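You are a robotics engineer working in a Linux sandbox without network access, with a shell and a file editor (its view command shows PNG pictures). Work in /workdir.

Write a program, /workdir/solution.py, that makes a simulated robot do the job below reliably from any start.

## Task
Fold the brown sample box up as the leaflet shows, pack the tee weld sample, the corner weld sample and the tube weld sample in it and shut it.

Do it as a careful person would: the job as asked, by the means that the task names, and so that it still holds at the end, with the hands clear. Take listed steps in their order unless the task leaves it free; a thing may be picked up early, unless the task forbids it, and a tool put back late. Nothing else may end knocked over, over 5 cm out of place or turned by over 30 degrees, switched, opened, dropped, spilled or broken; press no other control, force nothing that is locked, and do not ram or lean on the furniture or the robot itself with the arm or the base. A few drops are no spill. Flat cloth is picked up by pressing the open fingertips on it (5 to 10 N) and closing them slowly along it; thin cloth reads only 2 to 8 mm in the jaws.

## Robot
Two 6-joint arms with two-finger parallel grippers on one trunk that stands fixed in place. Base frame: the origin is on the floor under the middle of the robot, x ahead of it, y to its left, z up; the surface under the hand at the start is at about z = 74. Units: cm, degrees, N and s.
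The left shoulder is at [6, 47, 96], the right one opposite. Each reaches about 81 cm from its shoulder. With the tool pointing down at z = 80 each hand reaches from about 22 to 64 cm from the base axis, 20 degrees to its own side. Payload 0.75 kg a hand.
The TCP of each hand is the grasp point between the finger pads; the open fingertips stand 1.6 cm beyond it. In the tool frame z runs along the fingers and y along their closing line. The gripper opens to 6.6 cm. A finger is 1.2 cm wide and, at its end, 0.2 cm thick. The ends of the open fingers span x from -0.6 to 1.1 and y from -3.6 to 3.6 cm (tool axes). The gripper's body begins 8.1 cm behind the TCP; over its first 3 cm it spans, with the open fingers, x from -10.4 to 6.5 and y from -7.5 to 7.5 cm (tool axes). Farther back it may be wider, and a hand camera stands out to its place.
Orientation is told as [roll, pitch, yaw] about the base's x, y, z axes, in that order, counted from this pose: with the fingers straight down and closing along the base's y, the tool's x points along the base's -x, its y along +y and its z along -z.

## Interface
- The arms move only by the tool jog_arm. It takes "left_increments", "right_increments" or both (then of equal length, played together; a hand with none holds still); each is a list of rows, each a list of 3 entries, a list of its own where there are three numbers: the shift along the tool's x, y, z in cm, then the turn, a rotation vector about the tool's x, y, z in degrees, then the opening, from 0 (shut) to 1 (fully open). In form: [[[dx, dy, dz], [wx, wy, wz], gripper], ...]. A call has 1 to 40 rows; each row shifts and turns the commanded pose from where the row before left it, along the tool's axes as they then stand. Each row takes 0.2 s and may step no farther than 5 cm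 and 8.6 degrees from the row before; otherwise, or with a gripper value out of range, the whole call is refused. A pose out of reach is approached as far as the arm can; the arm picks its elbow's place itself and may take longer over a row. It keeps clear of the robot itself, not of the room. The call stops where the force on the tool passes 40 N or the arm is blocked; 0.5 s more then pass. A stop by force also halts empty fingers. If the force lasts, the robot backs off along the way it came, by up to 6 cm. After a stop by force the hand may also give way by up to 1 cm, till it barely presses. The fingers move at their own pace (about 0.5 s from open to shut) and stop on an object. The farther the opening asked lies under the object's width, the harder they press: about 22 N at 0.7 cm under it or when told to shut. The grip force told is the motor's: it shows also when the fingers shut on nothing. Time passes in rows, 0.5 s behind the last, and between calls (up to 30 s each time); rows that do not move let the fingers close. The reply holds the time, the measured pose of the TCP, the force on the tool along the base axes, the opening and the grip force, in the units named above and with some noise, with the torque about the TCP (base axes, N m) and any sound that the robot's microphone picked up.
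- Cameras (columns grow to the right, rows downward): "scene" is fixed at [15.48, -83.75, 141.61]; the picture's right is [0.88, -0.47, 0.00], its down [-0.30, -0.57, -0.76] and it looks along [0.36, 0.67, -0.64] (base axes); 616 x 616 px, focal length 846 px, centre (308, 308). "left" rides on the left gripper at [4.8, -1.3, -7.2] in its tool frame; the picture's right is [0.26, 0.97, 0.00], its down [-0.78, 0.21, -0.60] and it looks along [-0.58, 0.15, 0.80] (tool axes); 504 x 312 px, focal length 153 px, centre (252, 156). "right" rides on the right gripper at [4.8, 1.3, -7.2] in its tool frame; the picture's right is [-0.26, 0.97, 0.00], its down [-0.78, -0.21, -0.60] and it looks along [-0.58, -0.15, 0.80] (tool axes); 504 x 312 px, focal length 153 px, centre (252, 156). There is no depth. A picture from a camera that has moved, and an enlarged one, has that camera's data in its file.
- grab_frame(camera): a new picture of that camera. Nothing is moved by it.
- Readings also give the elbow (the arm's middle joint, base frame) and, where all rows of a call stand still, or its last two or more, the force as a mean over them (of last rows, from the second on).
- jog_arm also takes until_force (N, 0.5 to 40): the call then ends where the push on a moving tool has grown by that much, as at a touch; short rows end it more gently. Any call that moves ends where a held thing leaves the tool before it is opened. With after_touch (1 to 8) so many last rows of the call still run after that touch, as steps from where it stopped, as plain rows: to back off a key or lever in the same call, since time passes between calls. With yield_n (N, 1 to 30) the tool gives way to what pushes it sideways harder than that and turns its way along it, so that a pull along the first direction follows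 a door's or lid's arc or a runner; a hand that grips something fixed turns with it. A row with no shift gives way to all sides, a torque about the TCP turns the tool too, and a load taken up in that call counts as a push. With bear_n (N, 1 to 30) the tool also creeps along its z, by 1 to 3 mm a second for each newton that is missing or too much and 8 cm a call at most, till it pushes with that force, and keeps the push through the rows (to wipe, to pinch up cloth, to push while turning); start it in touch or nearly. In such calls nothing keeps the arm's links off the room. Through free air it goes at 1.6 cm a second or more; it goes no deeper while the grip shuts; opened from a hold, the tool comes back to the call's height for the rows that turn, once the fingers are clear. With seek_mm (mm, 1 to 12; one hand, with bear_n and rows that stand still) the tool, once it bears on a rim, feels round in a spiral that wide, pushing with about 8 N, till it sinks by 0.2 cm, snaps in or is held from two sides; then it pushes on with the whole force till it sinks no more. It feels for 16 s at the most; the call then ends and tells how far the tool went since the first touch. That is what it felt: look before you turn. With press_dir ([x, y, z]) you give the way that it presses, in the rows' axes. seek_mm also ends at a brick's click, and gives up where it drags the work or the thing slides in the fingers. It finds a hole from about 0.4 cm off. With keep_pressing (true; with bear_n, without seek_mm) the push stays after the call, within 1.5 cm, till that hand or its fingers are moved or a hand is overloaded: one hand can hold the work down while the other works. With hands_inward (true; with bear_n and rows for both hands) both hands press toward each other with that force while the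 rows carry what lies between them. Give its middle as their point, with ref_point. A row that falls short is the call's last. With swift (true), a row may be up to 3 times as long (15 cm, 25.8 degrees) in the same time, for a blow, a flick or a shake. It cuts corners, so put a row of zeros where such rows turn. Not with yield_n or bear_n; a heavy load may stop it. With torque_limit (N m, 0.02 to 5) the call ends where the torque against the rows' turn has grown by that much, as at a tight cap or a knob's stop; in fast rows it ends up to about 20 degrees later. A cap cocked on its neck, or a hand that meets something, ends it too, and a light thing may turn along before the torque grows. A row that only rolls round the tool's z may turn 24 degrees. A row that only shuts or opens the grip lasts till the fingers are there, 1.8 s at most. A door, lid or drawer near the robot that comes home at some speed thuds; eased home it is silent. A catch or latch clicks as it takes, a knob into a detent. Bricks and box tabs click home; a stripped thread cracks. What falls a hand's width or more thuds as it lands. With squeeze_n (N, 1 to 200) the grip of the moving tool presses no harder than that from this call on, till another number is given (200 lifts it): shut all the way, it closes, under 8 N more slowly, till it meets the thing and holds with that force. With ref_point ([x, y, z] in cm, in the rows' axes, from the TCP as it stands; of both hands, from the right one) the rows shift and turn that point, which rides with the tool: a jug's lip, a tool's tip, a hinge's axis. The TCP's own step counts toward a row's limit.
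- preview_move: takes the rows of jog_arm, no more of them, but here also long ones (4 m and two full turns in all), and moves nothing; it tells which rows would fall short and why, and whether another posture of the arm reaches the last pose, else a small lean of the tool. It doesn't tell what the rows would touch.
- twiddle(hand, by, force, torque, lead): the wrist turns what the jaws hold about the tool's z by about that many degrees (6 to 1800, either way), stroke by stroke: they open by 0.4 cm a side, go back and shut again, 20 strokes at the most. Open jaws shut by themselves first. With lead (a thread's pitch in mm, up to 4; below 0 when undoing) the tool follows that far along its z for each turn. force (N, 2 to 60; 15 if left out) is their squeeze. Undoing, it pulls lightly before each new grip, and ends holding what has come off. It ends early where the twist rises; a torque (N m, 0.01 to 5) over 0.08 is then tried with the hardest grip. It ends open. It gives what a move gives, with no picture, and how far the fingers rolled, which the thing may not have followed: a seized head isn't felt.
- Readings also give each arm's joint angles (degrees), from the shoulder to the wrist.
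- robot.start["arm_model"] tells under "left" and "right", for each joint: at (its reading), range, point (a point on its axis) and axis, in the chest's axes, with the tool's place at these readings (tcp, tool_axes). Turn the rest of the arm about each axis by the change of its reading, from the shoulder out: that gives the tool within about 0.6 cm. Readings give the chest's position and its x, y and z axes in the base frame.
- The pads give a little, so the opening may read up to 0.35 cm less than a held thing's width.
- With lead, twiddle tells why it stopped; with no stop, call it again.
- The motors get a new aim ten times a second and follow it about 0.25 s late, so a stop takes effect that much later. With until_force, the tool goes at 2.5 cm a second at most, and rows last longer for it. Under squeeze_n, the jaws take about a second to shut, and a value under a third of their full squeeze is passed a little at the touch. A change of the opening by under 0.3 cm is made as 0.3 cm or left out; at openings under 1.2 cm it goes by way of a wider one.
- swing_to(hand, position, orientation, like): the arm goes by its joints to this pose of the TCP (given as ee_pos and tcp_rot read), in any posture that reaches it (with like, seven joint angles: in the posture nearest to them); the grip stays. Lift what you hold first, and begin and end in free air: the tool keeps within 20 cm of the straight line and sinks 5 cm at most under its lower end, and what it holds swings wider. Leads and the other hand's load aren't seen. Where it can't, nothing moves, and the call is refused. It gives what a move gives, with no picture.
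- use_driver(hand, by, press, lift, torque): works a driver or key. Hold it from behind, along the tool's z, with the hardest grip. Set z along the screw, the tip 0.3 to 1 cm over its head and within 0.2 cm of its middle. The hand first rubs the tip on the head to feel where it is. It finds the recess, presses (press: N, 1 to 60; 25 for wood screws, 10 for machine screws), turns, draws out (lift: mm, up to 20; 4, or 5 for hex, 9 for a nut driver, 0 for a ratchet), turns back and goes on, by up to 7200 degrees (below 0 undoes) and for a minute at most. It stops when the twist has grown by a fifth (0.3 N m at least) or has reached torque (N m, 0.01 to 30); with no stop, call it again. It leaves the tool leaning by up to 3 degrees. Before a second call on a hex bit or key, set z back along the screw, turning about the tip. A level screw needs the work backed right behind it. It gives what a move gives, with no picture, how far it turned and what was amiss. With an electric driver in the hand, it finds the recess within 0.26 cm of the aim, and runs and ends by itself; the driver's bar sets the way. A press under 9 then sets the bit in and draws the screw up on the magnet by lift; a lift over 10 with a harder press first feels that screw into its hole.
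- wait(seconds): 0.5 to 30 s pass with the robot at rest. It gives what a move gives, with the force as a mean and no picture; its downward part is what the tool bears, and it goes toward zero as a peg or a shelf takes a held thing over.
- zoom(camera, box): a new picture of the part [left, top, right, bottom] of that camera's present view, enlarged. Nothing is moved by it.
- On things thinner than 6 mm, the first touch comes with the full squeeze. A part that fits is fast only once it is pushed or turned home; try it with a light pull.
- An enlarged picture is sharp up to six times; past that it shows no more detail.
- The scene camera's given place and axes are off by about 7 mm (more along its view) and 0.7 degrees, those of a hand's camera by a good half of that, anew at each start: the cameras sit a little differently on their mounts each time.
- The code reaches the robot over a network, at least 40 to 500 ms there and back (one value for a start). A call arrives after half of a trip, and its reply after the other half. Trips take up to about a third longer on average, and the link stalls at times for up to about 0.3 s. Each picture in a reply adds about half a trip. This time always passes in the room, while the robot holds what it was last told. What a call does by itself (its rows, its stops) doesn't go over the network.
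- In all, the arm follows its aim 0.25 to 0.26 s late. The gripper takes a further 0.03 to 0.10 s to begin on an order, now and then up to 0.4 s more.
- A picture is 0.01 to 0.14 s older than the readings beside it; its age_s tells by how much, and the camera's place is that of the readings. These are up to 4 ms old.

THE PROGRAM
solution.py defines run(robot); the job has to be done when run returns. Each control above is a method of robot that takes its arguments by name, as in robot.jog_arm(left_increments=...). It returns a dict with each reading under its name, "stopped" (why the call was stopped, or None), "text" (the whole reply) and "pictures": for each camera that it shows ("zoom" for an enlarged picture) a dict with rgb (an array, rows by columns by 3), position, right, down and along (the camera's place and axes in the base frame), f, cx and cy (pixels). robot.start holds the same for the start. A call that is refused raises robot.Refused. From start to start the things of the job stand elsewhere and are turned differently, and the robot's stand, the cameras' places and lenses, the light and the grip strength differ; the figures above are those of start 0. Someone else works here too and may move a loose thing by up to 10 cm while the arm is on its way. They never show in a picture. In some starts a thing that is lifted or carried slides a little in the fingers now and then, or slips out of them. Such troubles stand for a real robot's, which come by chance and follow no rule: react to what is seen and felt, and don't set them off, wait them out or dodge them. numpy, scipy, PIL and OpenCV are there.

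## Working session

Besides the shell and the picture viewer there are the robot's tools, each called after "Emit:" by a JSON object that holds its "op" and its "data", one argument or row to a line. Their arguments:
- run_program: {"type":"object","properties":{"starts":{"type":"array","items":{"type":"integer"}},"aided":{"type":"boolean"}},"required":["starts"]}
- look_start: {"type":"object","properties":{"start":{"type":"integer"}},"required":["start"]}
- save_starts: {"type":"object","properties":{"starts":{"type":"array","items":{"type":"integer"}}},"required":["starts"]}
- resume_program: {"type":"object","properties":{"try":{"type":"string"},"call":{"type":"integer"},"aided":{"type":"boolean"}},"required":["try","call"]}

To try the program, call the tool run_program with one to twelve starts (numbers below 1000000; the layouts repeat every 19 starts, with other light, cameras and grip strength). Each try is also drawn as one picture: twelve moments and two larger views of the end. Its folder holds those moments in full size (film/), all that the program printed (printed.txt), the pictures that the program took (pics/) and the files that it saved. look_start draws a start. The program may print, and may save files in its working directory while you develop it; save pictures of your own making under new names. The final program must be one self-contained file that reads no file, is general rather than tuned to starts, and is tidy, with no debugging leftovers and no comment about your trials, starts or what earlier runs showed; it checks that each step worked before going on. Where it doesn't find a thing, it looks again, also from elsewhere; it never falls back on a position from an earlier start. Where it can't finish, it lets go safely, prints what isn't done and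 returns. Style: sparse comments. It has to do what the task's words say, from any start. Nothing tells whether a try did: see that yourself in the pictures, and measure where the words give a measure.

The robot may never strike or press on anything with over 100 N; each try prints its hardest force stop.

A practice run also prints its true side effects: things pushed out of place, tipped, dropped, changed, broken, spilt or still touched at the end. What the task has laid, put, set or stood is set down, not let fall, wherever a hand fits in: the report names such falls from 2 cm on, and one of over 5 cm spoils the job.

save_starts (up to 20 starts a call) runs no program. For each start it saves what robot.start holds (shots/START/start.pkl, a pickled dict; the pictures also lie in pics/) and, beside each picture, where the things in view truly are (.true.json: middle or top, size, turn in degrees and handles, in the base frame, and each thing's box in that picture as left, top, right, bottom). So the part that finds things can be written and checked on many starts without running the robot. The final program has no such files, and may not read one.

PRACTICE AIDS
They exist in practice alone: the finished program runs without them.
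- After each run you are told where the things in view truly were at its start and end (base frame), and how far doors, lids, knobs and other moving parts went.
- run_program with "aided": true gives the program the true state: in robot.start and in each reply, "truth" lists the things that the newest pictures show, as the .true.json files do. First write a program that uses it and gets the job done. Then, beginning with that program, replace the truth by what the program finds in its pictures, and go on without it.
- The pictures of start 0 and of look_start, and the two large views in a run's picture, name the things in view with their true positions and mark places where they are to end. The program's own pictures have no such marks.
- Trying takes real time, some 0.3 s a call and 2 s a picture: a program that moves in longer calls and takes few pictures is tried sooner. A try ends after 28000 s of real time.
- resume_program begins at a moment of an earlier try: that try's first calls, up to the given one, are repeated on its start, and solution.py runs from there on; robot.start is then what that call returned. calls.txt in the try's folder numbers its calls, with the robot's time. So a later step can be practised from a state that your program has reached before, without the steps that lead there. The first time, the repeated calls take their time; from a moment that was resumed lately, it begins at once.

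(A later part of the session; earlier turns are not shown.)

```bash
cd /workdir; ls runs | tail -12; wc -l src/*.py
```

```text
094_start36
094_start37
095_start38
095_start39
095_start43
095_start45
095_start46
095_start47
095_start48
095_start49
095_start55
095_start56
    85 src/a_math.py
   223 src/b_arm.py
   114 src/c_box.py
   346 src/d_sight.py
   403 src/e_job.py
   315 src/f_fold.py
   177 src/g_lid.py
   155 src/h_pack.py
   176 src/i_all.py
  1994 total
```

```bash
cd /workdir; cat src/f_fold.py
```

```text
# ---------------------------------------------------------------- the tray

SIDES = (1, -1)
FLIPS = (1, -1)
TILTS = (0, 10, -10, 20, -20)
EARS = [(name, s) for s in (-1, 1) for name in ('back ear', 'front ear')]
WALLS = {name: 88 for name in [('side', 1), ('side', -1), *EARS]}
TRAY = {name: 90 for name in ('front', 'top', 'inner', ('side', 1), ('side', -1), ('front ear', 1), ('front ear', -1))}
FRONT_STANCES = [{'front': f, 'top': t, 'inner': i} for f, t, i in product(range(35, 96, 12), range(0, 91, 15), range(0, 91, 15))]
STANCES = [{'base': 0, 'back': a} for a in range(0, 72, 8)] + [{'base': a, 'back': 0} for a in range(24, 72, 8)]
TILT_STEPS = np.linspace(0, 94, 5)
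DRAG_SPOTS = {'base': list(product((-6, 0, 6), (-3, 3))), 'lid': list(product((-6, 0, 6), (12, 17))), 'front': list(product((-6, 0, 6), [-7.6])),
              ('side', -1): [(-11, 0)], ('side', 1): [(11, 0)]}


def resistance(width, angle, radius):
    """The force, at this radius, that bends a fresh crease of this width to the angle."""
    return 0.0165 * width * min(angle, 9 + 0.4 * angle) / radius


class Plane:
    """The upright plane across a crease: u runs outward from the crease, z up."""

    def __init__(self, origin, outward, flip, tilt):
        self.origin, self.outward, self.out, self.flip, self.tilt = vec(*origin, 0), outward, bearing(outward), flip, tilt
        self.floor = 0.11 + 0.5 * abs(sin(tilt))

    def __repr__(self): return 'Plane%s' % ((self.origin[0], self.flip, self.tilt),)  # debug
    def vector(self, u, z):
        return self.out * u + UP * z

    def finger(self, u, z, lean=8, gap=SPAN, push=(0, 0), outer=True):
        """The waypoint that puts the outer (or inner) fingertip at (u, z), the jaws closing in this plane."""
        R = tool(self.outward + 90 * self.flip, lean, self.outward) @ ry(self.tilt * self.flip)
        p = self.origin + self.vector(u, z) + self.vector(-cos(lean), sin(lean)) * gap / 2 * (1 if outer else -1)
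        return p, R, gap / SPAN, self.vector(*push)

    def outer(self, box, arm):
        """Where the outer fingertip is, as (u, z)."""
        p, R = arm.pose()
        tips = box.local([p + R[:, 1] * arm.gap / 2, p - R[:, 1] * arm.gap / 2]) - self.origin
        return vec(*max((tip @ self.out, tip[2]) for tip in tips))

    def under_edge(self, reach, steps):
        """The outer finger leads a panel's edge up: per step the angle, how far the tip reaches below the edge, and the push."""
        return [self.finger(reach + 0.5, z) for z in (5, self.floor)] + [
            self.finger(reach * cos(a) + 0.15 * sin(a) - 0.14 * below, self.floor + reach * sin(a) - below, push=(-force, 0)) for a, below, force in steps]

    def on_face(self, radius, angle, force=0):
        c, s = cos(angle), sin(angle)
        return self.finger(radius * c - 0.15 * s, self.floor + radius * s + 0.15 * c, push=(-force * s, force * c))


def plane_ways(way, origins, outward, tilts=TILTS, check=slice(None, None, 2)):
    planes = [Plane(origin, outward, flip, tilt) for origin, flip, tilt in product(origins, FLIPS, tilts)]
    return Ways(way, lambda plane: abs(plane.tilt) / 25, planes, check=check)


class Folder(Surveyor):
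    def pick_edge(self, hand, plane, reach, angle, force):
        """Lifts a flat panel by friction on its cut edge, so that it stays off the table when let go. Gives the table's height."""
        arm, start = self.rig[hand], reach + 0.4
        self.go(**{hand: plane.finger(start, 1.3)}, free=True)
        for depth in (0.5, 0.9):
            self.go(**{hand: plane.finger(start, plane.floor - depth)}, step=0.5)
            table = plane.outer(self.box, arm)[1]
            if table > plane.floor - depth + 0.25:
                break
        depth = np.clip(arm.fk(arm.q + arm.give(arm.q, 5 * UP))[0][2] - arm.fk(arm.q)[0][2], 0.3, 0.65)
        self.go(**{hand: plane.finger(start - 0.6, table - depth, 8, SPAN - 1.2, (-force - 1, 0))}, rest=2)
        note('table', table, depth, 'edge', plane.outer(self.box, arm))
        self.go(**{hand: plane.finger(start - 0.65, table + 0.6, 8, SPAN - 1.2, (-force - 1, 0))}, step=0.11, gently=True)
        way = [plane.finger(start - 0.6 - reach * (1 - cos(a)) - a / 150, table + reach * sin(a), 8, SPAN - 1.2, (-force * cos(a), 0))
               for a in np.linspace(14, angle, 6)]
        self.go(**{hand: way}, step=reach / 20, gently=True)
        peek(self, 'lifted')
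        self.go(**{hand: [plane.finger(reach * cos(0.7 * angle) + 0.3, reach * sin(0.8 * angle)), plane.finger(reach + 0.6, 1.5)]}, step=0.8)
        return table

    def side_way(self, plane):
        steps = ((7, 0.5, 2), (14, 0.7, 3), (22, 0.85, 3), (32, 1, 3), (45, 1.2, 2.8), (60, 1.2, 2.2), (75, 1.1, 2))
        return plane.under_edge(HEIGHT, steps) + [plane.on_face(2.9, a, force) for a, force in ((90, 2), (105, 2), (120, 2), (135, 2.5), (150, 4))]

    def side_plan(self, s):
        return plane_ways(self.side_way, [(s * SIDE_X, 0)], 90 - 90 * s, check=slice(1, None, 3)), tip_holds([(-3 * s, 0), (-6 * s, 0)], 90 + 90 * s)

    def fold_side(self, s):
        """Folds a side well past upright and holds it there a while, so that it springs back to upright."""
        hand, plane = self.set_up(*self.side_plan(s))
        name, way, peak, table = ('side', s), self.side_way(plane), 150, 0
        if self.box.angles[name] < 10:
            self.doubts = [any_angle(name, 0, 40)]
            table = self.pick_edge(hand, plane, HEIGHT, 42 + 5 * self.whim, 5 + self.whim)
            self.relook({name: 14})
            if self.box.angles[name] < 8:
                return
        self.doubts = [[{name: a, ('front ear', s): -20 * (a > 70), ('back ear', s): -20 * (a > 70)} for a in range(0, 121, 8)]]
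        self.go(**{hand: way[1]}, step=0.6)
        self.go(**{hand: way[2:]}, step=0.5)
        for force in (6, 8, 10, 12, 14, 14, 14):
            u, z = plane.outer(self.box, self.rig[hand])
            angle = np.degrees(np.arctan2(z - table - HALF_CARD, u)) % 360
            if angle > peak - 2:
                break
            self.go(**{hand: plane.on_face(2.9, peak, force)}, rest=3)
        peek(self, 'peak', angle, force)
        self.go(**{hand: plane.on_face(2.9, peak, 3)})
        self.rig.wait(15)
        self.go(**{hand: [plane.on_face(3, a) for a in (130, 110, 90)] + [plane.finger(2, z) for z in (3.5, 7)]})
        self.relook(self.doubts[0][11])

    def ear_way(self, name, flip, tilt):
        """The jaws take the corner between side and ear, turn with it and squeeze it flat."""
        way, radius, s, t = [], 2.7, name[1], PANELS[name].away[1]
        for a in (min(self.box.angles[name], 0) - 30, -20, 0, 25, 50, 75, 100, 120, 138, 152, 172 if t > 0 else 162):
            along, face = vec(-s * sin(a), t * cos(a), 0), vec(s * cos(a), t * sin(a), 0)
            on_ear = radius * along + np.interp(a, (0, 90, 172), (0.6, 0.5, 0.15)) * face
            on_side = vec(s * np.interp(a, (0, 60, 120, 172), (1.8, 1.3, 0.5, 0.15)), -t * radius, 0)
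            across = on_ear - on_side
            towards = np.degrees(np.arctan2(-across[0] * s * t, across[1] * s * t))
            push = -face * resistance(3.4, max(a, 0), radius) * (a < 110)
            way.append((vec(s * SIDE_X, t * EAR_Y, 2.1) + (on_ear + on_side) / 2, tool(towards + 90 - 90 * flip, tilt, towards),
                        min(1, length(across) / SPAN), push))
        return [(way[0][0] + UP * 4, *way[0][1:])] + way

    def ear_plan(self, name):
        s = name[1]
        return (Ways(partial(self.ear_way, name), lambda flip, tilt: (15 - tilt) / 20, FLIPS, (15, 8, 0), check=slice(1, None, 2)),
                tip_holds([(-6 * s, 0), (-6 * s, -9), (-6 * s, 12)], 90 + 90 * s))

    def fold_ear(self, name):
        hand, *kind = self.set_up(*self.ear_plan(name))
        way = self.ear_way(name, *kind)
        self.doubts = [any_angle(name, -32, 112)]
        self.go(**{hand: way[1]}, free=True)
        self.go(**{hand: way[2:]}, step=0.6, rest=2)
        peek(self, 'flat')
        back = [(p, R, grip, NO_PUSH) for p, R, grip, _ in way[-3:-8:-1]]
        self.go(**{hand: back + [(back[-1][0] + UP * 4,)]}, step=1.2)
        self.relook({name: 96})

    def right_way(self, s, facing, lean, towards):
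        R = tool(facing, lean, 90 - 90 * s + towards)
        return [(vec(s * (SIDE_X + u), 0, z), R, 0, vec(-s * force, 0, 0)) for u, z, force in ((3, 6, 0), (3, 3, 0), (0, 3, 1), (2.5, 3, 0), (2.5, 7, 0))]

    def right_plan(self):
        return *(Ways(partial(self.right_way, s), lambda facing, lean, towards: (lean == 15) * 0.3 - abs(sin(facing)) * 0.3,
                      range(0, 360, 45), (15, 30), (-45, 0, 45), check=slice(1, 3)) for s in SIDES), True

    def right_sides(self):
        """Pushes both sides upright at once, so that their edges stop the front wall."""
        plan = self.right_plan()
        hand, *kinds = self.agree(*plan)
        ways = {h: ways.way(*kind) for h, ways, kind in zip((hand, OTHER[hand]), plan, kinds)}
        self.let_go()
        self.hover(**{h: way[0] for h, way in ways.items()})
        self.relook()
        self.go(**{h: way[1] for h, way in ways.items()}, free=True)
        self.go(**{h: way[2:] for h, way in ways.items()}, step=0.6)
        self.doubts = [any_angle(('side', s), 70, 102) for s in SIDES]
        self.relook()

    def tilt_way(self, name, s, flip, lean):
        """The jaws hold a side and rear the base up about the crease of the front or back wall."""
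        t, crease = PANELS[name].away[1], PANELS[name].pivot
        p, R = vec(s * SIDE_X, 3 * t, 1.6), tool(90 * flip, lean, -90 * t)
        way = [(crease + A @ (p - crease) + UP * 0.1, A @ R, 0, NO_PUSH) for A in rx(-t * TILT_STEPS)]
        return [(p + UP * 7, R, 0.45, NO_PUSH)] + way

    def tilt_plan(self, name):
        crease, card = PANELS[name].pivot, self.box.local(self.box.spots())
        card = card[card @ PANELS[name].away < 0] - crease
        return Ways(partial(self.tilt_way, name), lambda s, flip, lean: abs(lean - 35) / 20, SIDES, FLIPS, (50, 40, 35, 30, 20),
                    card=crease + card @ rx(PANELS[name].away[1] * np.r_[0, TILT_STEPS])), WATCHES

    def raise_wall(self, name):
        """Creases the front or back wall against the table; it comes up when the base is set down again."""
        hand, *kind = self.set_up(*self.tilt_plan(name))
        way, self.doubts = self.tilt_way(name, *kind), [STANCES if name == 'back' else any_angle(name, 0, 72)]
        self.go(**{hand: (*way[1][:2], 0.45)}, free=True)
        self.go(**{hand: way[1]}, rest=4)
        self.go(**{hand: way[2:]}, spin=4)
        peek(self, 'peak')
        self.rig.wait(10)
        self.go(**{hand: way[-2:0:-1]}, step=1.2, spin=4, rest=2)
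        self.go(**{hand: [(None, None, 0.45), (), (), (), (way[1][0] + UP * 8,)]})
        self.relook({name: 44})

    def roll_way(self, plane):
        """One finger leads the inner wall over and down, the other keeps the front wall upright. A wall that is bent already is stood up first."""
        def lead(front, bent, push):
            top = min(0.85 * bent, 90)
            u, z = (HEIGHT * bearing(front) + 0.68 * bearing(front + top) + 2.5 * bearing(front + bent) + HALF_CARD * bearing(front + bent - 90))[:2]
            lean = np.interp(bent, (55, 75, 90, 110, 135), (42, 34, 23, 7, -3))
            gap = (HALF_CARD - u * sin(front) + z * cos(front)) / sin(front + lean) + np.interp(bent, (35, 55), (1.5, 0.3))
            return plane.finger(u, z + HALF_CARD, lean, gap, push, outer=False)

        front, bent = self.box.angles['front'], self.box.angles['top'] + self.box.angles['inner']
        if bent < 48:
            way = [lead(front - 12, bent, (0, 0)), lead(70, max(bent, 12), (-0.7, 0)), lead(90, max(bent, 35), (-1.5, -0.5))]
        else:
            way = [plane.finger(3.4 * cos(a) + HALF_CARD, 3.4 * sin(a), 48, SPAN, (-force, 0)) for a, force in ((front - 15, 0), (70, 2), (90, 4))]
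        way += [lead(90, max(a, min(bent + 10, 110)), push) for a, push in (
            (55, (-2, -1.5)), (75, (-1.5, -3)), (90, (-1.5, -4)), (110, (-1.5, -5)), (125, (-1.5, -6)), (140, (-1.5, -6)), (155, (-1.5, -5)), (168, (-1.5, -3)))]
        p, R, grip, _ = way[0]
        return [(p - R[:, 2] * 4 + UP * 2, R, grip, NO_PUSH)] + way + [plane.finger(-0.85, 1.2 + plane.floor, -4, 0.9, push, outer=False) for push in ((-1.5, 0), (0, -30))]

    def roll_plan(self):
        return (plane_ways(self.roll_way, [(x, -WALL_Y) for x in (0, -3, 3)], -90, check=[0, 1, 3, 5, 7, 9, 11, 13]),
                tip_holds([(-2, 4), (2, 4), (-5, 3), (5, 3)], 90))

    def roll_front(self):
        """Rolls the front wall over the ears, pinches it and presses the tabs into their slots."""
        hand, plane = self.set_up(*self.roll_plan())
        way = self.roll_way(plane)[:-1]
        self.doubts = [FRONT_STANCES]
        self.go(**{hand: way[1]}, free=True)
        self.go(**{hand: way[2:4]}, step=0.5, spin=4)
        peek(self, 'up', self.tip(hand) - way[3][0])
        self.go(**{hand: way[4:7]}, step=0.5, spin=4)
        peek(self, 'over', self.tip(hand) - way[6][0])
        self.go(**{hand: way[7:10]}, step=0.3, spin=4)
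        peek(self, 'half', self.tip(hand) - way[9][0], self.rig[hand].gap - way[9][2] * SPAN)
        self.go(**{hand: way[10:-1]}, step=0.25, spin=4)
        peek(self, 'down', self.tip(hand) - way[-2][0], self.rig[hand].gap - way[-2][2] * SPAN)
        if self.tip(hand)[2] - way[-2][0][2] > 1.2:
            raise Trouble('the inner wall does not go down')
        self.rig.heard = ''
        self.go(**{hand: [way[-1], (None, None, 0)]}, step=0.15, rest=1)
        peek(self, 'closed', self.rig[hand].gap)
        for force in (20, 28, 30, 30):
            if self.rig.heard.count('click') < 2:
                self.go(**{hand: (None, None, None, (0, 0, -force))}, rest=5)
        p = self.tip(hand)
        self.go(**{hand: [(p, None, None, NO_PUSH), (None, None, 0.5), (p + UP * 7,)]})
        if 'click' in self.rig.heard:
            self.box, self.locked, self.doubts = self.box.bent(TRAY), list(TRAY), []
        else:
            self.rig.wait(8)
        self.relook()

    def drag_way(self, place, hand, spot, facing):
        """A fingertip, pressed on the card, goes along with it to a place."""
        R = self.box.axes.T @ tool(facing, 20, 110 * self.rig[hand].side)
        points = [self.box.local(self.box.towards(place, t).world(spot + UP * (2 * HALF_CARD + lowest(R)))) for t in np.linspace(0, 1, 7)]
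        return [(p, R, 0, 2.5 * d / max(length(d), 0.01) - 6 * UP) for p, d in zip(points, np.gradient(points, axis=0))]

    def stroke(self, place):
        """The fingertips' ways for one drag to a place: with both hands or, if the blank need not turn, with one. Or None."""
        spots, options = [vec(*spot, 0) for name, some in DRAG_SPOTS.items() if self.box.angles.get(name, 0) < 10 for spot in some], []
        for h in HANDS:
            ways = Ways(partial(self.drag_way, place, h), lambda spot, facing: abs(facing) / 200, spots, (0, 60, -60, 120, -120), check=slice(0, None, 2))
            kinds, bodies, margins = self.postures(h, ways)
            margins = np.minimum(margins, apart(bodies[:, 0, 0], self.card_balls(above=1)))
            options.append([(h, ways.kinds[k], b, min(m, 3), ways.cost[k]) for k, b, m in zip(kinds, bodies, margins) if m > 0])
        best, choice = -np.inf, ()
        for left, right in product(*options):
            spread = length(left[1][0] - right[1][0])
            bonus = min(spread, 24) / 6 - left[4] - right[4]
            if spread > 11 and min(left[3], right[3]) + bonus > best:
                least = min(left[3], right[3], apart(left[2], right[2]).min())
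                if least > 0.3 and least + bonus > best:
                    best, choice = least + bonus, (left, right)
        if not choice and abs(wrap(place[2] - self.box.place[2])) < 1:
            choice = sorted(options[0] + options[1], key=lambda o: o[4] - o[3] + length(o[1][0] - MIDDLE) / 5)[:1]
        return {h: self.drag_way(place, h, *kind) for h, kind, *_ in choice}

    def drag_stops(self, place):
        """The places by which the blank gets to a place without touching the leaflet: straight, or turning where there is room."""
        def leeway(box):
            return min(apart(self.card_balls(box), self.leaflet), 2 * self.inland(box.world(MIDDLE)) - 12)

        best, goal = (np.inf, None), Box(place, self.box.angles)
        least, ends = min(leeway(self.box), leeway(goal), 2) - 0.3, [box.world(MIDDLE) for box in (self.box, goal)]
        for shift in sorted(product(range(-9, 10, 3), range(-9, 10, 3), [0]), key=length):
            middle = ends[1] + shift
            turning = [centred(middle, box.place[2]).bent(box.angles) for box in (self.box, goal)]
            for boxes in ([self.box, goal], [self.box, *turning, goal])[int(length(ends[1] - ends[0]) > 10):]:
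                if all(leeway(a.towards(b.place, t)) > least for a, b in zip(boxes, boxes[1:]) for t in np.linspace(0, 1, 13)):
                    return [b.place for a, b in zip(boxes, boxes[1:]) if a.off(b.place) > 1]
        raise Trouble('there is no room to turn the blank')

    def drag(self, place):
        """One stroke of the blank's way to a place."""
        stop = (self.drag_stops(place) or [place])[0]
        turn_left = abs(wrap(stop[2] - self.box.place[2]))
        stops = [self.box.towards(stop, 1 / parts).place for parts in np.ceil(turn_left / 65 + 0.01) + np.arange(3)]
        for stop_now in stops + [centred(Box(stop).world(MIDDLE), self.box.place[2]).place]:
            ways = self.stroke(stop_now)
            if ways:
                break
        else:
            raise Trouble('the hands cannot drag the blank')
        note('drag', {h: w[0][0][:2] for h, w in ways.items()}, stop_now)
        self.let_go()
        self.hover(**{h: (ways[h][0][0] + UP * 6, *ways[h][0][1:]) if h in ways else self.local_aside(h) for h in HANDS})
        if self.relook() > 2:
            raise Trouble('the blank has moved')
        self.go(**{h: (way[0][0] + UP,) for h, way in ways.items()}, free=True)
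        self.go(**{h: [way[0][:3], (None, None, None, -6 * UP)] for h, way in ways.items()}, step=0.5)
        self.go(**ways, step=0.9)
        for _ in range(3):
            misses = {h: (self.box.world(way[-1][0]) - self.rig[h].pose()[0]) * [1, 1, 0] for h, way in ways.items()}
            note('  misses', *misses.values())
            if max(map(length, misses.values())) > 0.3:
                self.rig.move({h: [(self.rig[h].goal[0] + miss,)] for h, miss in misses.items()}, step=0.8)
        self.go(**{h: [(self.tip(h) + UP * z, None, None, -force * UP) for z, force in ((0, 6), (1, 0), (8, 0))] for h in ways})
        self.box = Box(stop_now, self.box.angles)
        self.relook()

    def local_aside(self, hand):
        p, R, grip = self.aside(hand)
        return self.box.local(p), self.box.axes.T @ R, grip
```

```bash
cd /workdir; cat src/e_job.py
```

```text
# ---------------------------------------------------------------- moving about and looking

OTHER = {'left': 'right', 'right': 'left'}
NO_PUSH = (0, 0, 0)


def tool(facing, lean=0., towards=0.):
    """Fingers down with the hand's camera on the side `facing`, the hand then leant over `towards`; both are bearings."""
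    return turn(vec(-sin(towards), cos(towards), 0) * lean) @ rz(facing + 180) @ DOWN


def lowest(R):
    """How far a corner of the shut fingertips hangs below their middle."""
    return 0.5 * abs(R[2, 0]) + 0.2 * abs(R[2, 1])


def apart(a, b):
    """The least gap between two sets of balls, over any leading axes."""
    far = (a[..., :3]**2).sum(-1)[..., None] + (b[..., :3]**2).sum(-1)[..., None, :] - 2 * a[..., :3] @ b[..., :3].swapaxes(-1, -2)
    return (np.sqrt(np.maximum(far, 0)) - a[..., 3:] - b[..., None, :, 3]).min((-1, -2), initial=99)


def as_balls(points, radius=0.3):
    return np.concatenate([points, np.full((*points.shape[:-1], 1), radius)], -1)


def in_step(free):
    """The quickest way through a table of which steps of two routes may be held at once, or None."""
    ways = {(0, 0): [(0, 0)]}
    for i, j in np.argwhere(free):
        before = [ways[k] for k in ((i - 1, j - 1), (i - 1, j), (i, j - 1)) if k in ways]
        if before:
            ways[i, j] = min(before, key=len) + [(i, j)]
    return ways.get((free.shape[0] - 1, free.shape[1] - 1))


def any_angle(name, low, high):
    return [{name: a} for a in range(low, high + 1, 8)]


class Ways:
    """All kinds of a hand's way through waypoints (p, R, opening, push) in the box's axes, and what each kind costs.
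    check picks the waypoints to try for room; card gives, for each of them, points of card that go along."""

    def __init__(self, way, cost, *choices, check=slice(None), card=np.zeros((1, 0, 3))):
        self.way, self.kinds, self.card = way, list(product(*choices)), card
        self.cost = np.array([cost(*kind) for kind in self.kinds], float)
        ways = [way(*kind) for kind in self.kinds]
        self.p, self.R, self.grip, self.push = (np.array([[point[i] for point in way] for way in ways], float)[:, check] for i in range(4))


def tip_holds(spots, away):
    """The shut fingertips press the card on the table."""
    def way(spot, lean, towards, facing):
        R = tool(away + towards + facing, lean, away + towards)
        return [(vec(*spot, 2 * HALF_CARD + lowest(R) + z), R, 0, -force * UP) for z, force in ((5, 0), (1, 0), (0, 0), (0, 16))]

    return Ways(way, lambda spot, lean, towards, facing: 0.005 * lean - 0.3 * cos(facing),
                spots, (12, 26, 40), range(-90, 91, 30), range(0, 360, 45), check=slice(-1, None))


def watch_way(side, distance, facing, lean):
    return [(MIDDLE + bearing(side) * distance + UP * 16, tool(side + facing, lean, side), 1, NO_PUSH)]


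WATCHES = Ways(watch_way, lambda side, distance, facing, lean: distance / 16 - lean / 60 + 0.3 * (facing == 0),
               range(0, 360, 30), (15, 22, 29, 38), (0, 70, -70), (0, 18))


class Bench:
    def __init__(self, robot):
        self.robot, self.rig, self.rng = robot, Rig(robot), np.random.default_rng(0)
        self.box = self.anchor = self.holding = self.scene = None
        self.leaflet, self.table, self.sightings, self.surveyed = np.zeros((0, 4)), None, [], []
        self.samples, self.places, self.doubts, self.locked, self.whim = {}, {}, [], [], 0

    def inland(self, points):
        """How far points lie within the table's edges."""
        return -(points[..., :2] @ self.table[:, :2].T + self.table[:, 2]).max(-1)

    def room(self, bodies):
        """Clearance of an arm from the table, the robot's stand and the leaflet."""
        (x, y, z, radius), foot = np.moveaxis(bodies, -1, 0), self.rig['left'].shoulder
        stand = np.hypot(np.maximum(x - 17.5, 0), np.maximum(z - 83.5, 0)) - radius
        post = np.hypot(np.hypot(x - foot[0], np.abs(y) - foot[1]), np.maximum(z - foot[2] - 2, 0)) - 10.5 - radius
        return np.min([stand.min((-1, -2)), post[..., :len(HAND_BALLS)].min((-1, -2)), (z - radius)[..., 0, 6:].min(-1) - TABLE,
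                       apart(bodies[..., 0, :, :], self.leaflet)], 0)

    def card_balls(self, box=None, above=-1):
        points = (box or self.box).spots() if self.box else np.zeros((0, 3))
        return as_balls(points[points[:, 2] > TABLE + above])

    def postures(self, hand, ways):
        """The kinds of a way that a hand can take, the arm's balls along each, and the margin that each leaves."""
        arm, B = self.rig[hand], self.box.axes
        q = arm.solve(self.box.world(ways.p), B @ ways.R)
        ease = arm.ease(q).min(1) * (np.abs(np.diff(q, axis=1)) < (120, 120, 120, 60, 120, 120)).all((1, 2))
        kinds = np.flatnonzero(ease > 0)
        q, push = q[kinds], ways.push[kinds] @ B.T
        bodies, ease = arm.bodies(q, ways.grip[kinds], push), np.minimum(ease[kinds], arm.ease(arm.commanded(q, push)).min(1) + 2)
        backing = np.where(push[..., 2] < -5, self.inland(self.box.world(ways.p[kinds])) - 1, 99)
        beside = apart(bodies[:, :, 0, 6:], as_balls(self.box.world(ways.card)))
        margins = np.min([ease / 4, self.room(bodies).min(1), backing.min(1), beside.min(1)], 0)
        return kinds[margins > 0], bodies[margins > 0], margins[margins > 0]

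    def share(self, ways, holds=None, touching=False):
        """The margin, the working hand, the kind of its way and that of the other hand's hold, at their best; or None."""
        best, choice = -np.inf, None
        for hand in HANDS:
            kinds, swept, margins = self.postures(hand, ways)
            costs = ways.cost[kinds] - 0.1 * np.minimum(margins, 6) + self.whim * self.rng.random(len(kinds))
            margins, spots, rooms, prices = np.minimum(margins, 3), [0], np.array([3]), 0
            if holds and len(kinds):
                spots, held, rooms = self.postures(OTHER[hand], holds)
                held, prices = held[:, -1], holds.cost[spots] + self.whim * self.rng.random(len(spots))
                if not touching:
                    rooms = np.min([rooms] + [apart(held[:, 0], card) + spare for card, spare in (
                        (self.card_balls(above=1), 1.5), (self.card_balls(above=6), 0.7), (as_balls(self.box.world(ways.card.reshape(-1, 3))), -3))], 0)
                if self.holding and self.holding[0] != hand:
                    p, R = self.holding[1][-1][:2]
                    prices = prices - ((length(holds.p[spots, -1] - p) < 0.01) & (np.abs(holds.R[spots, -1] - R).max((1, 2)) < 0.01))
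            for i in np.argsort(costs - margins)[:10 * bool(len(spots))]:
                least = np.minimum(rooms, margins[i])
                if holds and (least - prices).max() - costs[i] > best:
                    least = np.minimum(least, apart(held, np.concatenate(swept[i], 1)).min(1))
                scores = np.where(least > 0, least - prices - costs[i], -np.inf)
                k = scores.argmax()
                if scores[k] > best:
                    best, choice = scores[k], (least[k], hand, ways.kinds[kinds[i]], holds and holds.kinds[spots[k]])
        return choice

    def agree(self, *plan):
        choice = self.share(*plan)
        if not choice:
            raise Cramped(*plan)
        note('share', choice)
        return choice[1:]

    def route(self, arm, p, R, rise, back):
        """Joint angles along a way that goes up and out to the arm's own side, across by the joints, and back down."""
        def leg(p, R, near):
            top = vec(*p[:2], max(p[2], TABLE + rise))
            return [arm.ik(point, R, near) for point in [p] + [top] * int(top[2] > p[2]) + [top + vec(0, arm.side * back, 0)] * (back > 0)]

        knots = leg(*arm.goal, arm.q + arm.offset) + leg(p, R, arm.solve(p, R))[::-1]
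        if any(q is None for q in knots):
            return None
        route = knots[:1]
        for a, b in zip(knots, knots[1:]):
            P, Q = arm.fk(np.linspace(a, b, 5))
            n = max(length(np.diff(P, axis=0)).max(), length(turn_of(Q[:-1].swapaxes(1, 2) @ Q[1:])).max() / 3.5)
            route += list(np.linspace(a, b, int(np.ceil(n)) + 1)[1:])
        return np.array(route)

    def routes(self, hand, goal, card):
        """A hand's routes that keep clear of the room and the card, with the arm's balls along them."""
        arm, found = self.rig[hand], []
        if goal is None:
            return [([None], arm.bodies(arm.q + arm.offset, arm.grip, arm.push)[None])]
        for back in (0, 7, 15):
            clear = []
            for rise in (0, 7, 10, 14, 19, 25):
                route = self.route(arm, *goal[:2], rise, back) if len(clear) < 2 else None
                if route is not None:
                    balls = arm.bodies(route, max(arm.grip, goal[2]))
                    gaps = np.c_[self.room(balls) - 1, apart(balls[:, 0], card) - 1, balls[:, 0, 0, 2] - TABLE - 5, arm.ease(route) / 4 - 1]
                    if (gaps > np.minimum(np.minimum(gaps[0], gaps[-1]), 0.5) - 0.4).all():
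                        clear.append((route, balls))
            found += clear
        return found

    def travel(self, **goals):
        """Takes hands through free air to (p, R, opening), given in the base frame."""
        card, best = self.card_balls(), None
        pairs = product(*[self.routes(h, goals.get(h), card) for h in HANDS])
        for (left, a), (right, b) in sorted(pairs, key=lambda pair: max(len(route) for route, _ in pair)):
            if best is None or max(len(left), len(right)) < len(best):
                gaps = apart(a[:, None], b).min(-1)
                steps = in_step(gaps > min(2.5, gaps[0, 0] - 0.3, gaps[-1, -1] - 0.3))
                if steps and (best is None or len(steps) < len(best)):
                    best = [{'left': left[i], 'right': right[j]} for i, j in steps]
        if best is None:
            raise Trouble('there is no free way for the hands')
        self.rig.play({h: [(*self.rig[h].fk(step[h]), goals[h][2], np.zeros(3)) for step in best[1:] or best] for h in goals}, free=True, swift=True)

    def aside(self, hand):
        side = self.rig[hand].side
        return vec(28, 32 * side, TABLE + 20), tool(80 * side), 1

    def reach(self, **goals):
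        """Like travel, but where no way is free the hands draw back first."""
        try:
            self.travel(**goals)
        except Trouble as trouble:
            if 'free way' not in str(trouble):
                raise
            self.travel(**{h: self.aside(h) for h in goals})
            self.travel(**goals)

    def hover(self, **goals):
        self.reach(**{h: (self.box.world(p), self.box.axes @ R, grip) for h, (p, R, grip, *_) in goals.items()})

    def go(self, step=1.5, spin=6., free=False, rest=0, gently=False, **ways):
        """Moves hands through waypoints (p, R, opening, push) given in the box's axes; None keeps a value."""
        B = self.box.axes
        maps = (self.box.world, lambda R: B @ R, float, lambda f: B @ vec(*f))
        ways = {h: [[None if v is None else f(v) for v, f in zip(point, maps)] for point in (way if isinstance(way, list) else [way])]
                for h, way in ways.items()}
        self.rig.move(ways, step, spin, free, rest, gently=gently)
        if self.anchor:  # the card goes along with the fingertip that holds it down
            hand, before = self.anchor
            self.anchor = (hand, self.rig[hand].pose()[0])
            self.box = Box(self.box.place + (self.anchor[1] - before) * [1, 1, 0], self.box.angles)

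    def tip(self, hand):
        return self.box.local(self.rig[hand].pose()[0])

    def view(self, camera):
        arm = self.rig.arms.get(camera)
        view = View(self.robot.grab_frame(camera=camera)['pictures'][camera], arm)
        view.eye, view.axes = view.pose(arm.mount, arm.offset) if arm else self.scene or view.given
        return view

    def relook(self, hoped=()):
        """Finds the box afresh, with those angles that the step in hand has left in doubt. Gives how far off it was."""
        views, expected = [self.view(camera) for camera in (*HANDS, 'scene')], self.box.bent(dict(hoped))
        doubted = {name for options in self.doubts for option in options for name in option}
        for wide in (False, True):
            box = search_box(views, expected) if wide else expected
            for reaches in ((14, 8), (6, 3, 2)):
                for options in self.doubts:
                    box = likeliest(views, [box] + [box.bent(option) for option in options])
                loose = {k: 8 if k in doubted else 2 for k in CREASES if (box.angles[k] or k in doubted) and k not in self.locked}
                box, matched, missed = place_box(views, box, loose, reaches=reaches)
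            looked(self, views, box, matched, missed, wide)
            if matched > 50 and missed < 0.4 * matched:
                self.box, self.doubts = box, []
                return box.off(expected.place)
        raise Trouble('the box is not to be seen as it should be')

    def let_go(self):
        if self.holding:
            hand, hold = self.holding
            shift = (self.tip(hand) - hold[-1][0]) * [1, 1, 0]
            self.anchor = self.holding = None
            self.go(**{hand: [(p + shift, *rest) for p, *rest in hold[-2::-1]]})

    def set_up(self, ways, holds=WATCHES):
        """Shares out a step, brings one hand to its start and the other to hold or watch, and looks again."""
        hand, kind, grip = self.agree(ways, holds)
        other, start, hold = OTHER[hand], ways.way(*kind)[0], holds.way(*grip)
        if self.holding and self.holding[0] == other and all(map(np.allclose, self.holding[1][-1], hold[-1])):
            try:
                self.hover(**{hand: start})
            except Trouble:
                self.let_go()
        else:
            self.let_go()
        if not self.holding:
            self.hover(**{hand: start, other: hold[0]})
        if self.relook() > 2:
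            raise Trouble('the box has moved')
        if len(hold) > 1 and not self.holding:
            self.go(**{other: hold[1]}, free=True)
            self.anchor, self.holding = (other, self.rig[other].pose()[0]), (other, hold)
            self.go(**{other: hold[2:]}, step=0.5)
        return hand, *kind

    def withdraw(self):
        """Eases off, lets go of whatever the jaws hold and takes the hands up and away."""
        self.anchor = self.holding = self.rig.carrying = None
        for h, arm in self.rig.arms.items():
            p, R = arm.pose()
            if p[2] < TABLE + 15:
                grip = min(1, arm.gap / SPAN + 0.3) if arm.grip < 0.1 and arm.gap > 0.12 else arm.grip
                try:
                    self.rig.move({h: [(p, R, None, np.zeros(3)), (None, None, grip), (), (p - 3 * R[:, 2],), (p - 3 * R[:, 2] + 4 * UP,)]})
                except Trouble:
                    continue
        self.travel(**{h: self.aside(h) for h in HANDS})
        if self.rig.adrift:
            self.rig.restate()

    def recover(self):
        """Draws back after trouble and finds the box again; if that fails it stays in doubt."""
        self.doubts = self.doubts or [[]]
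        for step in (self.withdraw, self.relook):
            try:
                step()
            except Trouble as trouble:
                note('TROUBLE in recovery', trouble)
                continue


class Surveyor(Bench):
    def sight(self, view, box):
        """Corrects a view's pose by the flat blank. Gives how surely, or None if the blank isn't where it should be."""
        pose = (view.eye, view.axes)
        _, cover, matched, missed = place_camera(view, box)
        if matched > 50 and missed < 0.12 * matched:
            return cover
        view.eye, view.axes = pose

    def find_blank(self, views):
        best = (100, None)
        for box in blank_guesses(views):
            score = 0
            for view in views:
                pose = (view.eye, view.axes)
                _, _, matched, missed = place_camera(view, box)
                view.eye, view.axes = pose
                score += max(matched - 2 * missed, 0)
            best = max(best, (score, box), key=lambda b: b[0])
        return best[1]

    def find_things(self):
        """Finds the flat blank and the leaflet, from other places too if need be."""
        views = [View(self.robot.start['pictures'][camera], self.rig.arms.get(camera)) for camera in ('scene', *HANDS)]
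        for x, y, facing in ((28, 32, 80), (28, 14, 0), (30, 36, 150), (28, 32, 80)):
            self.box = self.find_blank(views)
            if self.box:
                for view in views:
                    self.sight(view, self.box)
                self.leaflet = find_leaflet(views)
                if len(self.leaflet):
                    return
            self.travel(**{h: (vec(x, y * arm.side, TABLE + 27), tool(facing * arm.side), 1) for h, arm in self.rig.arms.items()})
            views = [self.view(camera) for camera in ('scene', *HANDS)]
        if not self.box:
            raise Trouble('could not find the blank')

    def outlooks(self, hand, count):
        """Postures from which a hand's camera sees much of the blank, unlike each other and in a short round."""
        arm, draw = self.rig[hand], partial(self.rng.uniform, size=1500)
        R = np.array(list(map(tool, draw(-110, 110) + 90 * arm.side, draw(0, 35), draw(0, 360))))
        p = self.box.world(MIDDLE) + np.outer(draw(8, 18), UP) + rz(90 * arm.side + draw(-70, 70))[..., 0] * draw(0, 28)[:, None]
        q = arm.solve(p, R)
        fit = np.flatnonzero((arm.ease(q) > 10) & (self.room(arm.bodies(np.nan_to_num(q), 1)) > 3))
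        if len(fit) < count:
            raise Trouble('the %s hand cannot look at the blank' % hand)
        rim = self.box.world(np.concatenate([panel.corners for panel in PANELS.values()]))
        d = (rim - (p + R @ arm.camera[0])[:, None]) @ R @ arm.camera[1]
        u, v = np.moveaxis(d[..., :2] / np.maximum(d[..., 2:], 0.1), -1, 0)
        seen = (np.abs(u) < 1.55) & (v > -0.97) & ((v < -0.3) | (np.abs(u) < 0.3) & (v < 0.5))
        fit = sorted(fit, key=lambda i: -(seen[i] / np.maximum(length(d[i]), 22)).sum())[:max(len(fit) // 4, count)]
        chosen = fit[:1]
        while len(chosen) < count:
            chosen.append(max(fit, key=lambda i: length((q[chosen] - q[i]) * [2, 2, 2, 1, 1, 0.5]).min()))
        return [(p[i], R[i], 1) for i in sorted(chosen, key=lambda i: q[i, 5], reverse=bool(q[chosen, 5].mean() < arm.q[5]))]

    def survey(self, count):
        """Looks at the flat blank from several sides, which also tells how the arms and cameras truly sit."""
        before, sightings = self.view('scene'), []
        for h in HANDS:
            for i, goal in enumerate(self.outlooks(h, count)):
                self.reach(**{h: goal}, **({} if i else {OTHER[h]: self.aside(OTHER[h])}))
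                view = self.view(h)
                sightings.append((view, self.sight(view, self.box), len(self.surveyed)))
        self.travel(**{h: self.aside(h) for h in HANDS})
        after = self.view('scene')
        changed = (before.kind * after.kind < 0).sum() / max(after.card.sum(), 1)
        sightings = [s for s in sightings if s[1] is not None]
        note('survey', len(sightings), changed)
        if changed > 0.02 or any(sum(s[0].arm.name == h for s in sightings) < count / 2 for h in HANDS):
            return None
        self.sightings += sightings
        self.surveyed = calibrate(self.rig.arms, self.sightings, self.surveyed + [self.box])
        self.box, views = self.surveyed[-1], [view for view, _, _ in sightings]
        for arm in self.rig.arms.values():
            arm.goal = arm.pose()
        for view in views:
            view.eye, view.axes = view.pose(view.arm.mount, view.arm.offset)
        place_camera(after, self.box, 1.2, 1.2)
        self.scene = (after.eye, after.axes)
        return views + [after] + [self.view(h) for h in HANDS]

    def take_stock(self, count):
        for _ in range(4):
            try:
                views = self.survey(count)
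                if views:
                    return views
            except Trouble as trouble:
                note('TROUBLE survey', trouble)
                self.recover()
                self.doubts = []
            self.box = self.find_blank([self.view(camera) for camera in ('scene', *HANDS)]) or self.box
        raise Trouble('could not get a steady look at the blank')

    def spot_samples(self, views, near=None):
        """Notes the samples that the views show on the table, or near a place."""
        allowed = (self.inland(GRID) > 0) & (length(GRID[..., :2]) < 80) & (gap_to(self.leaflet, GRID) > 5)
        found = find_samples(views, self.box, allowed & (near is None or length(GRID[..., :2] - near[:2]) < 16), self.samples)
        for name, place in found.items():
            for other, old in list(self.samples.items()):
                if other not in found and length(old[:2] - place[:2]) < 2.5:
                    self.samples[other] = self.samples.get(name)
            self.samples = {k: v for k, v in self.samples.items() if v is not None}
        self.samples.update(found)
        spotted(self, views, found)
        return found
```

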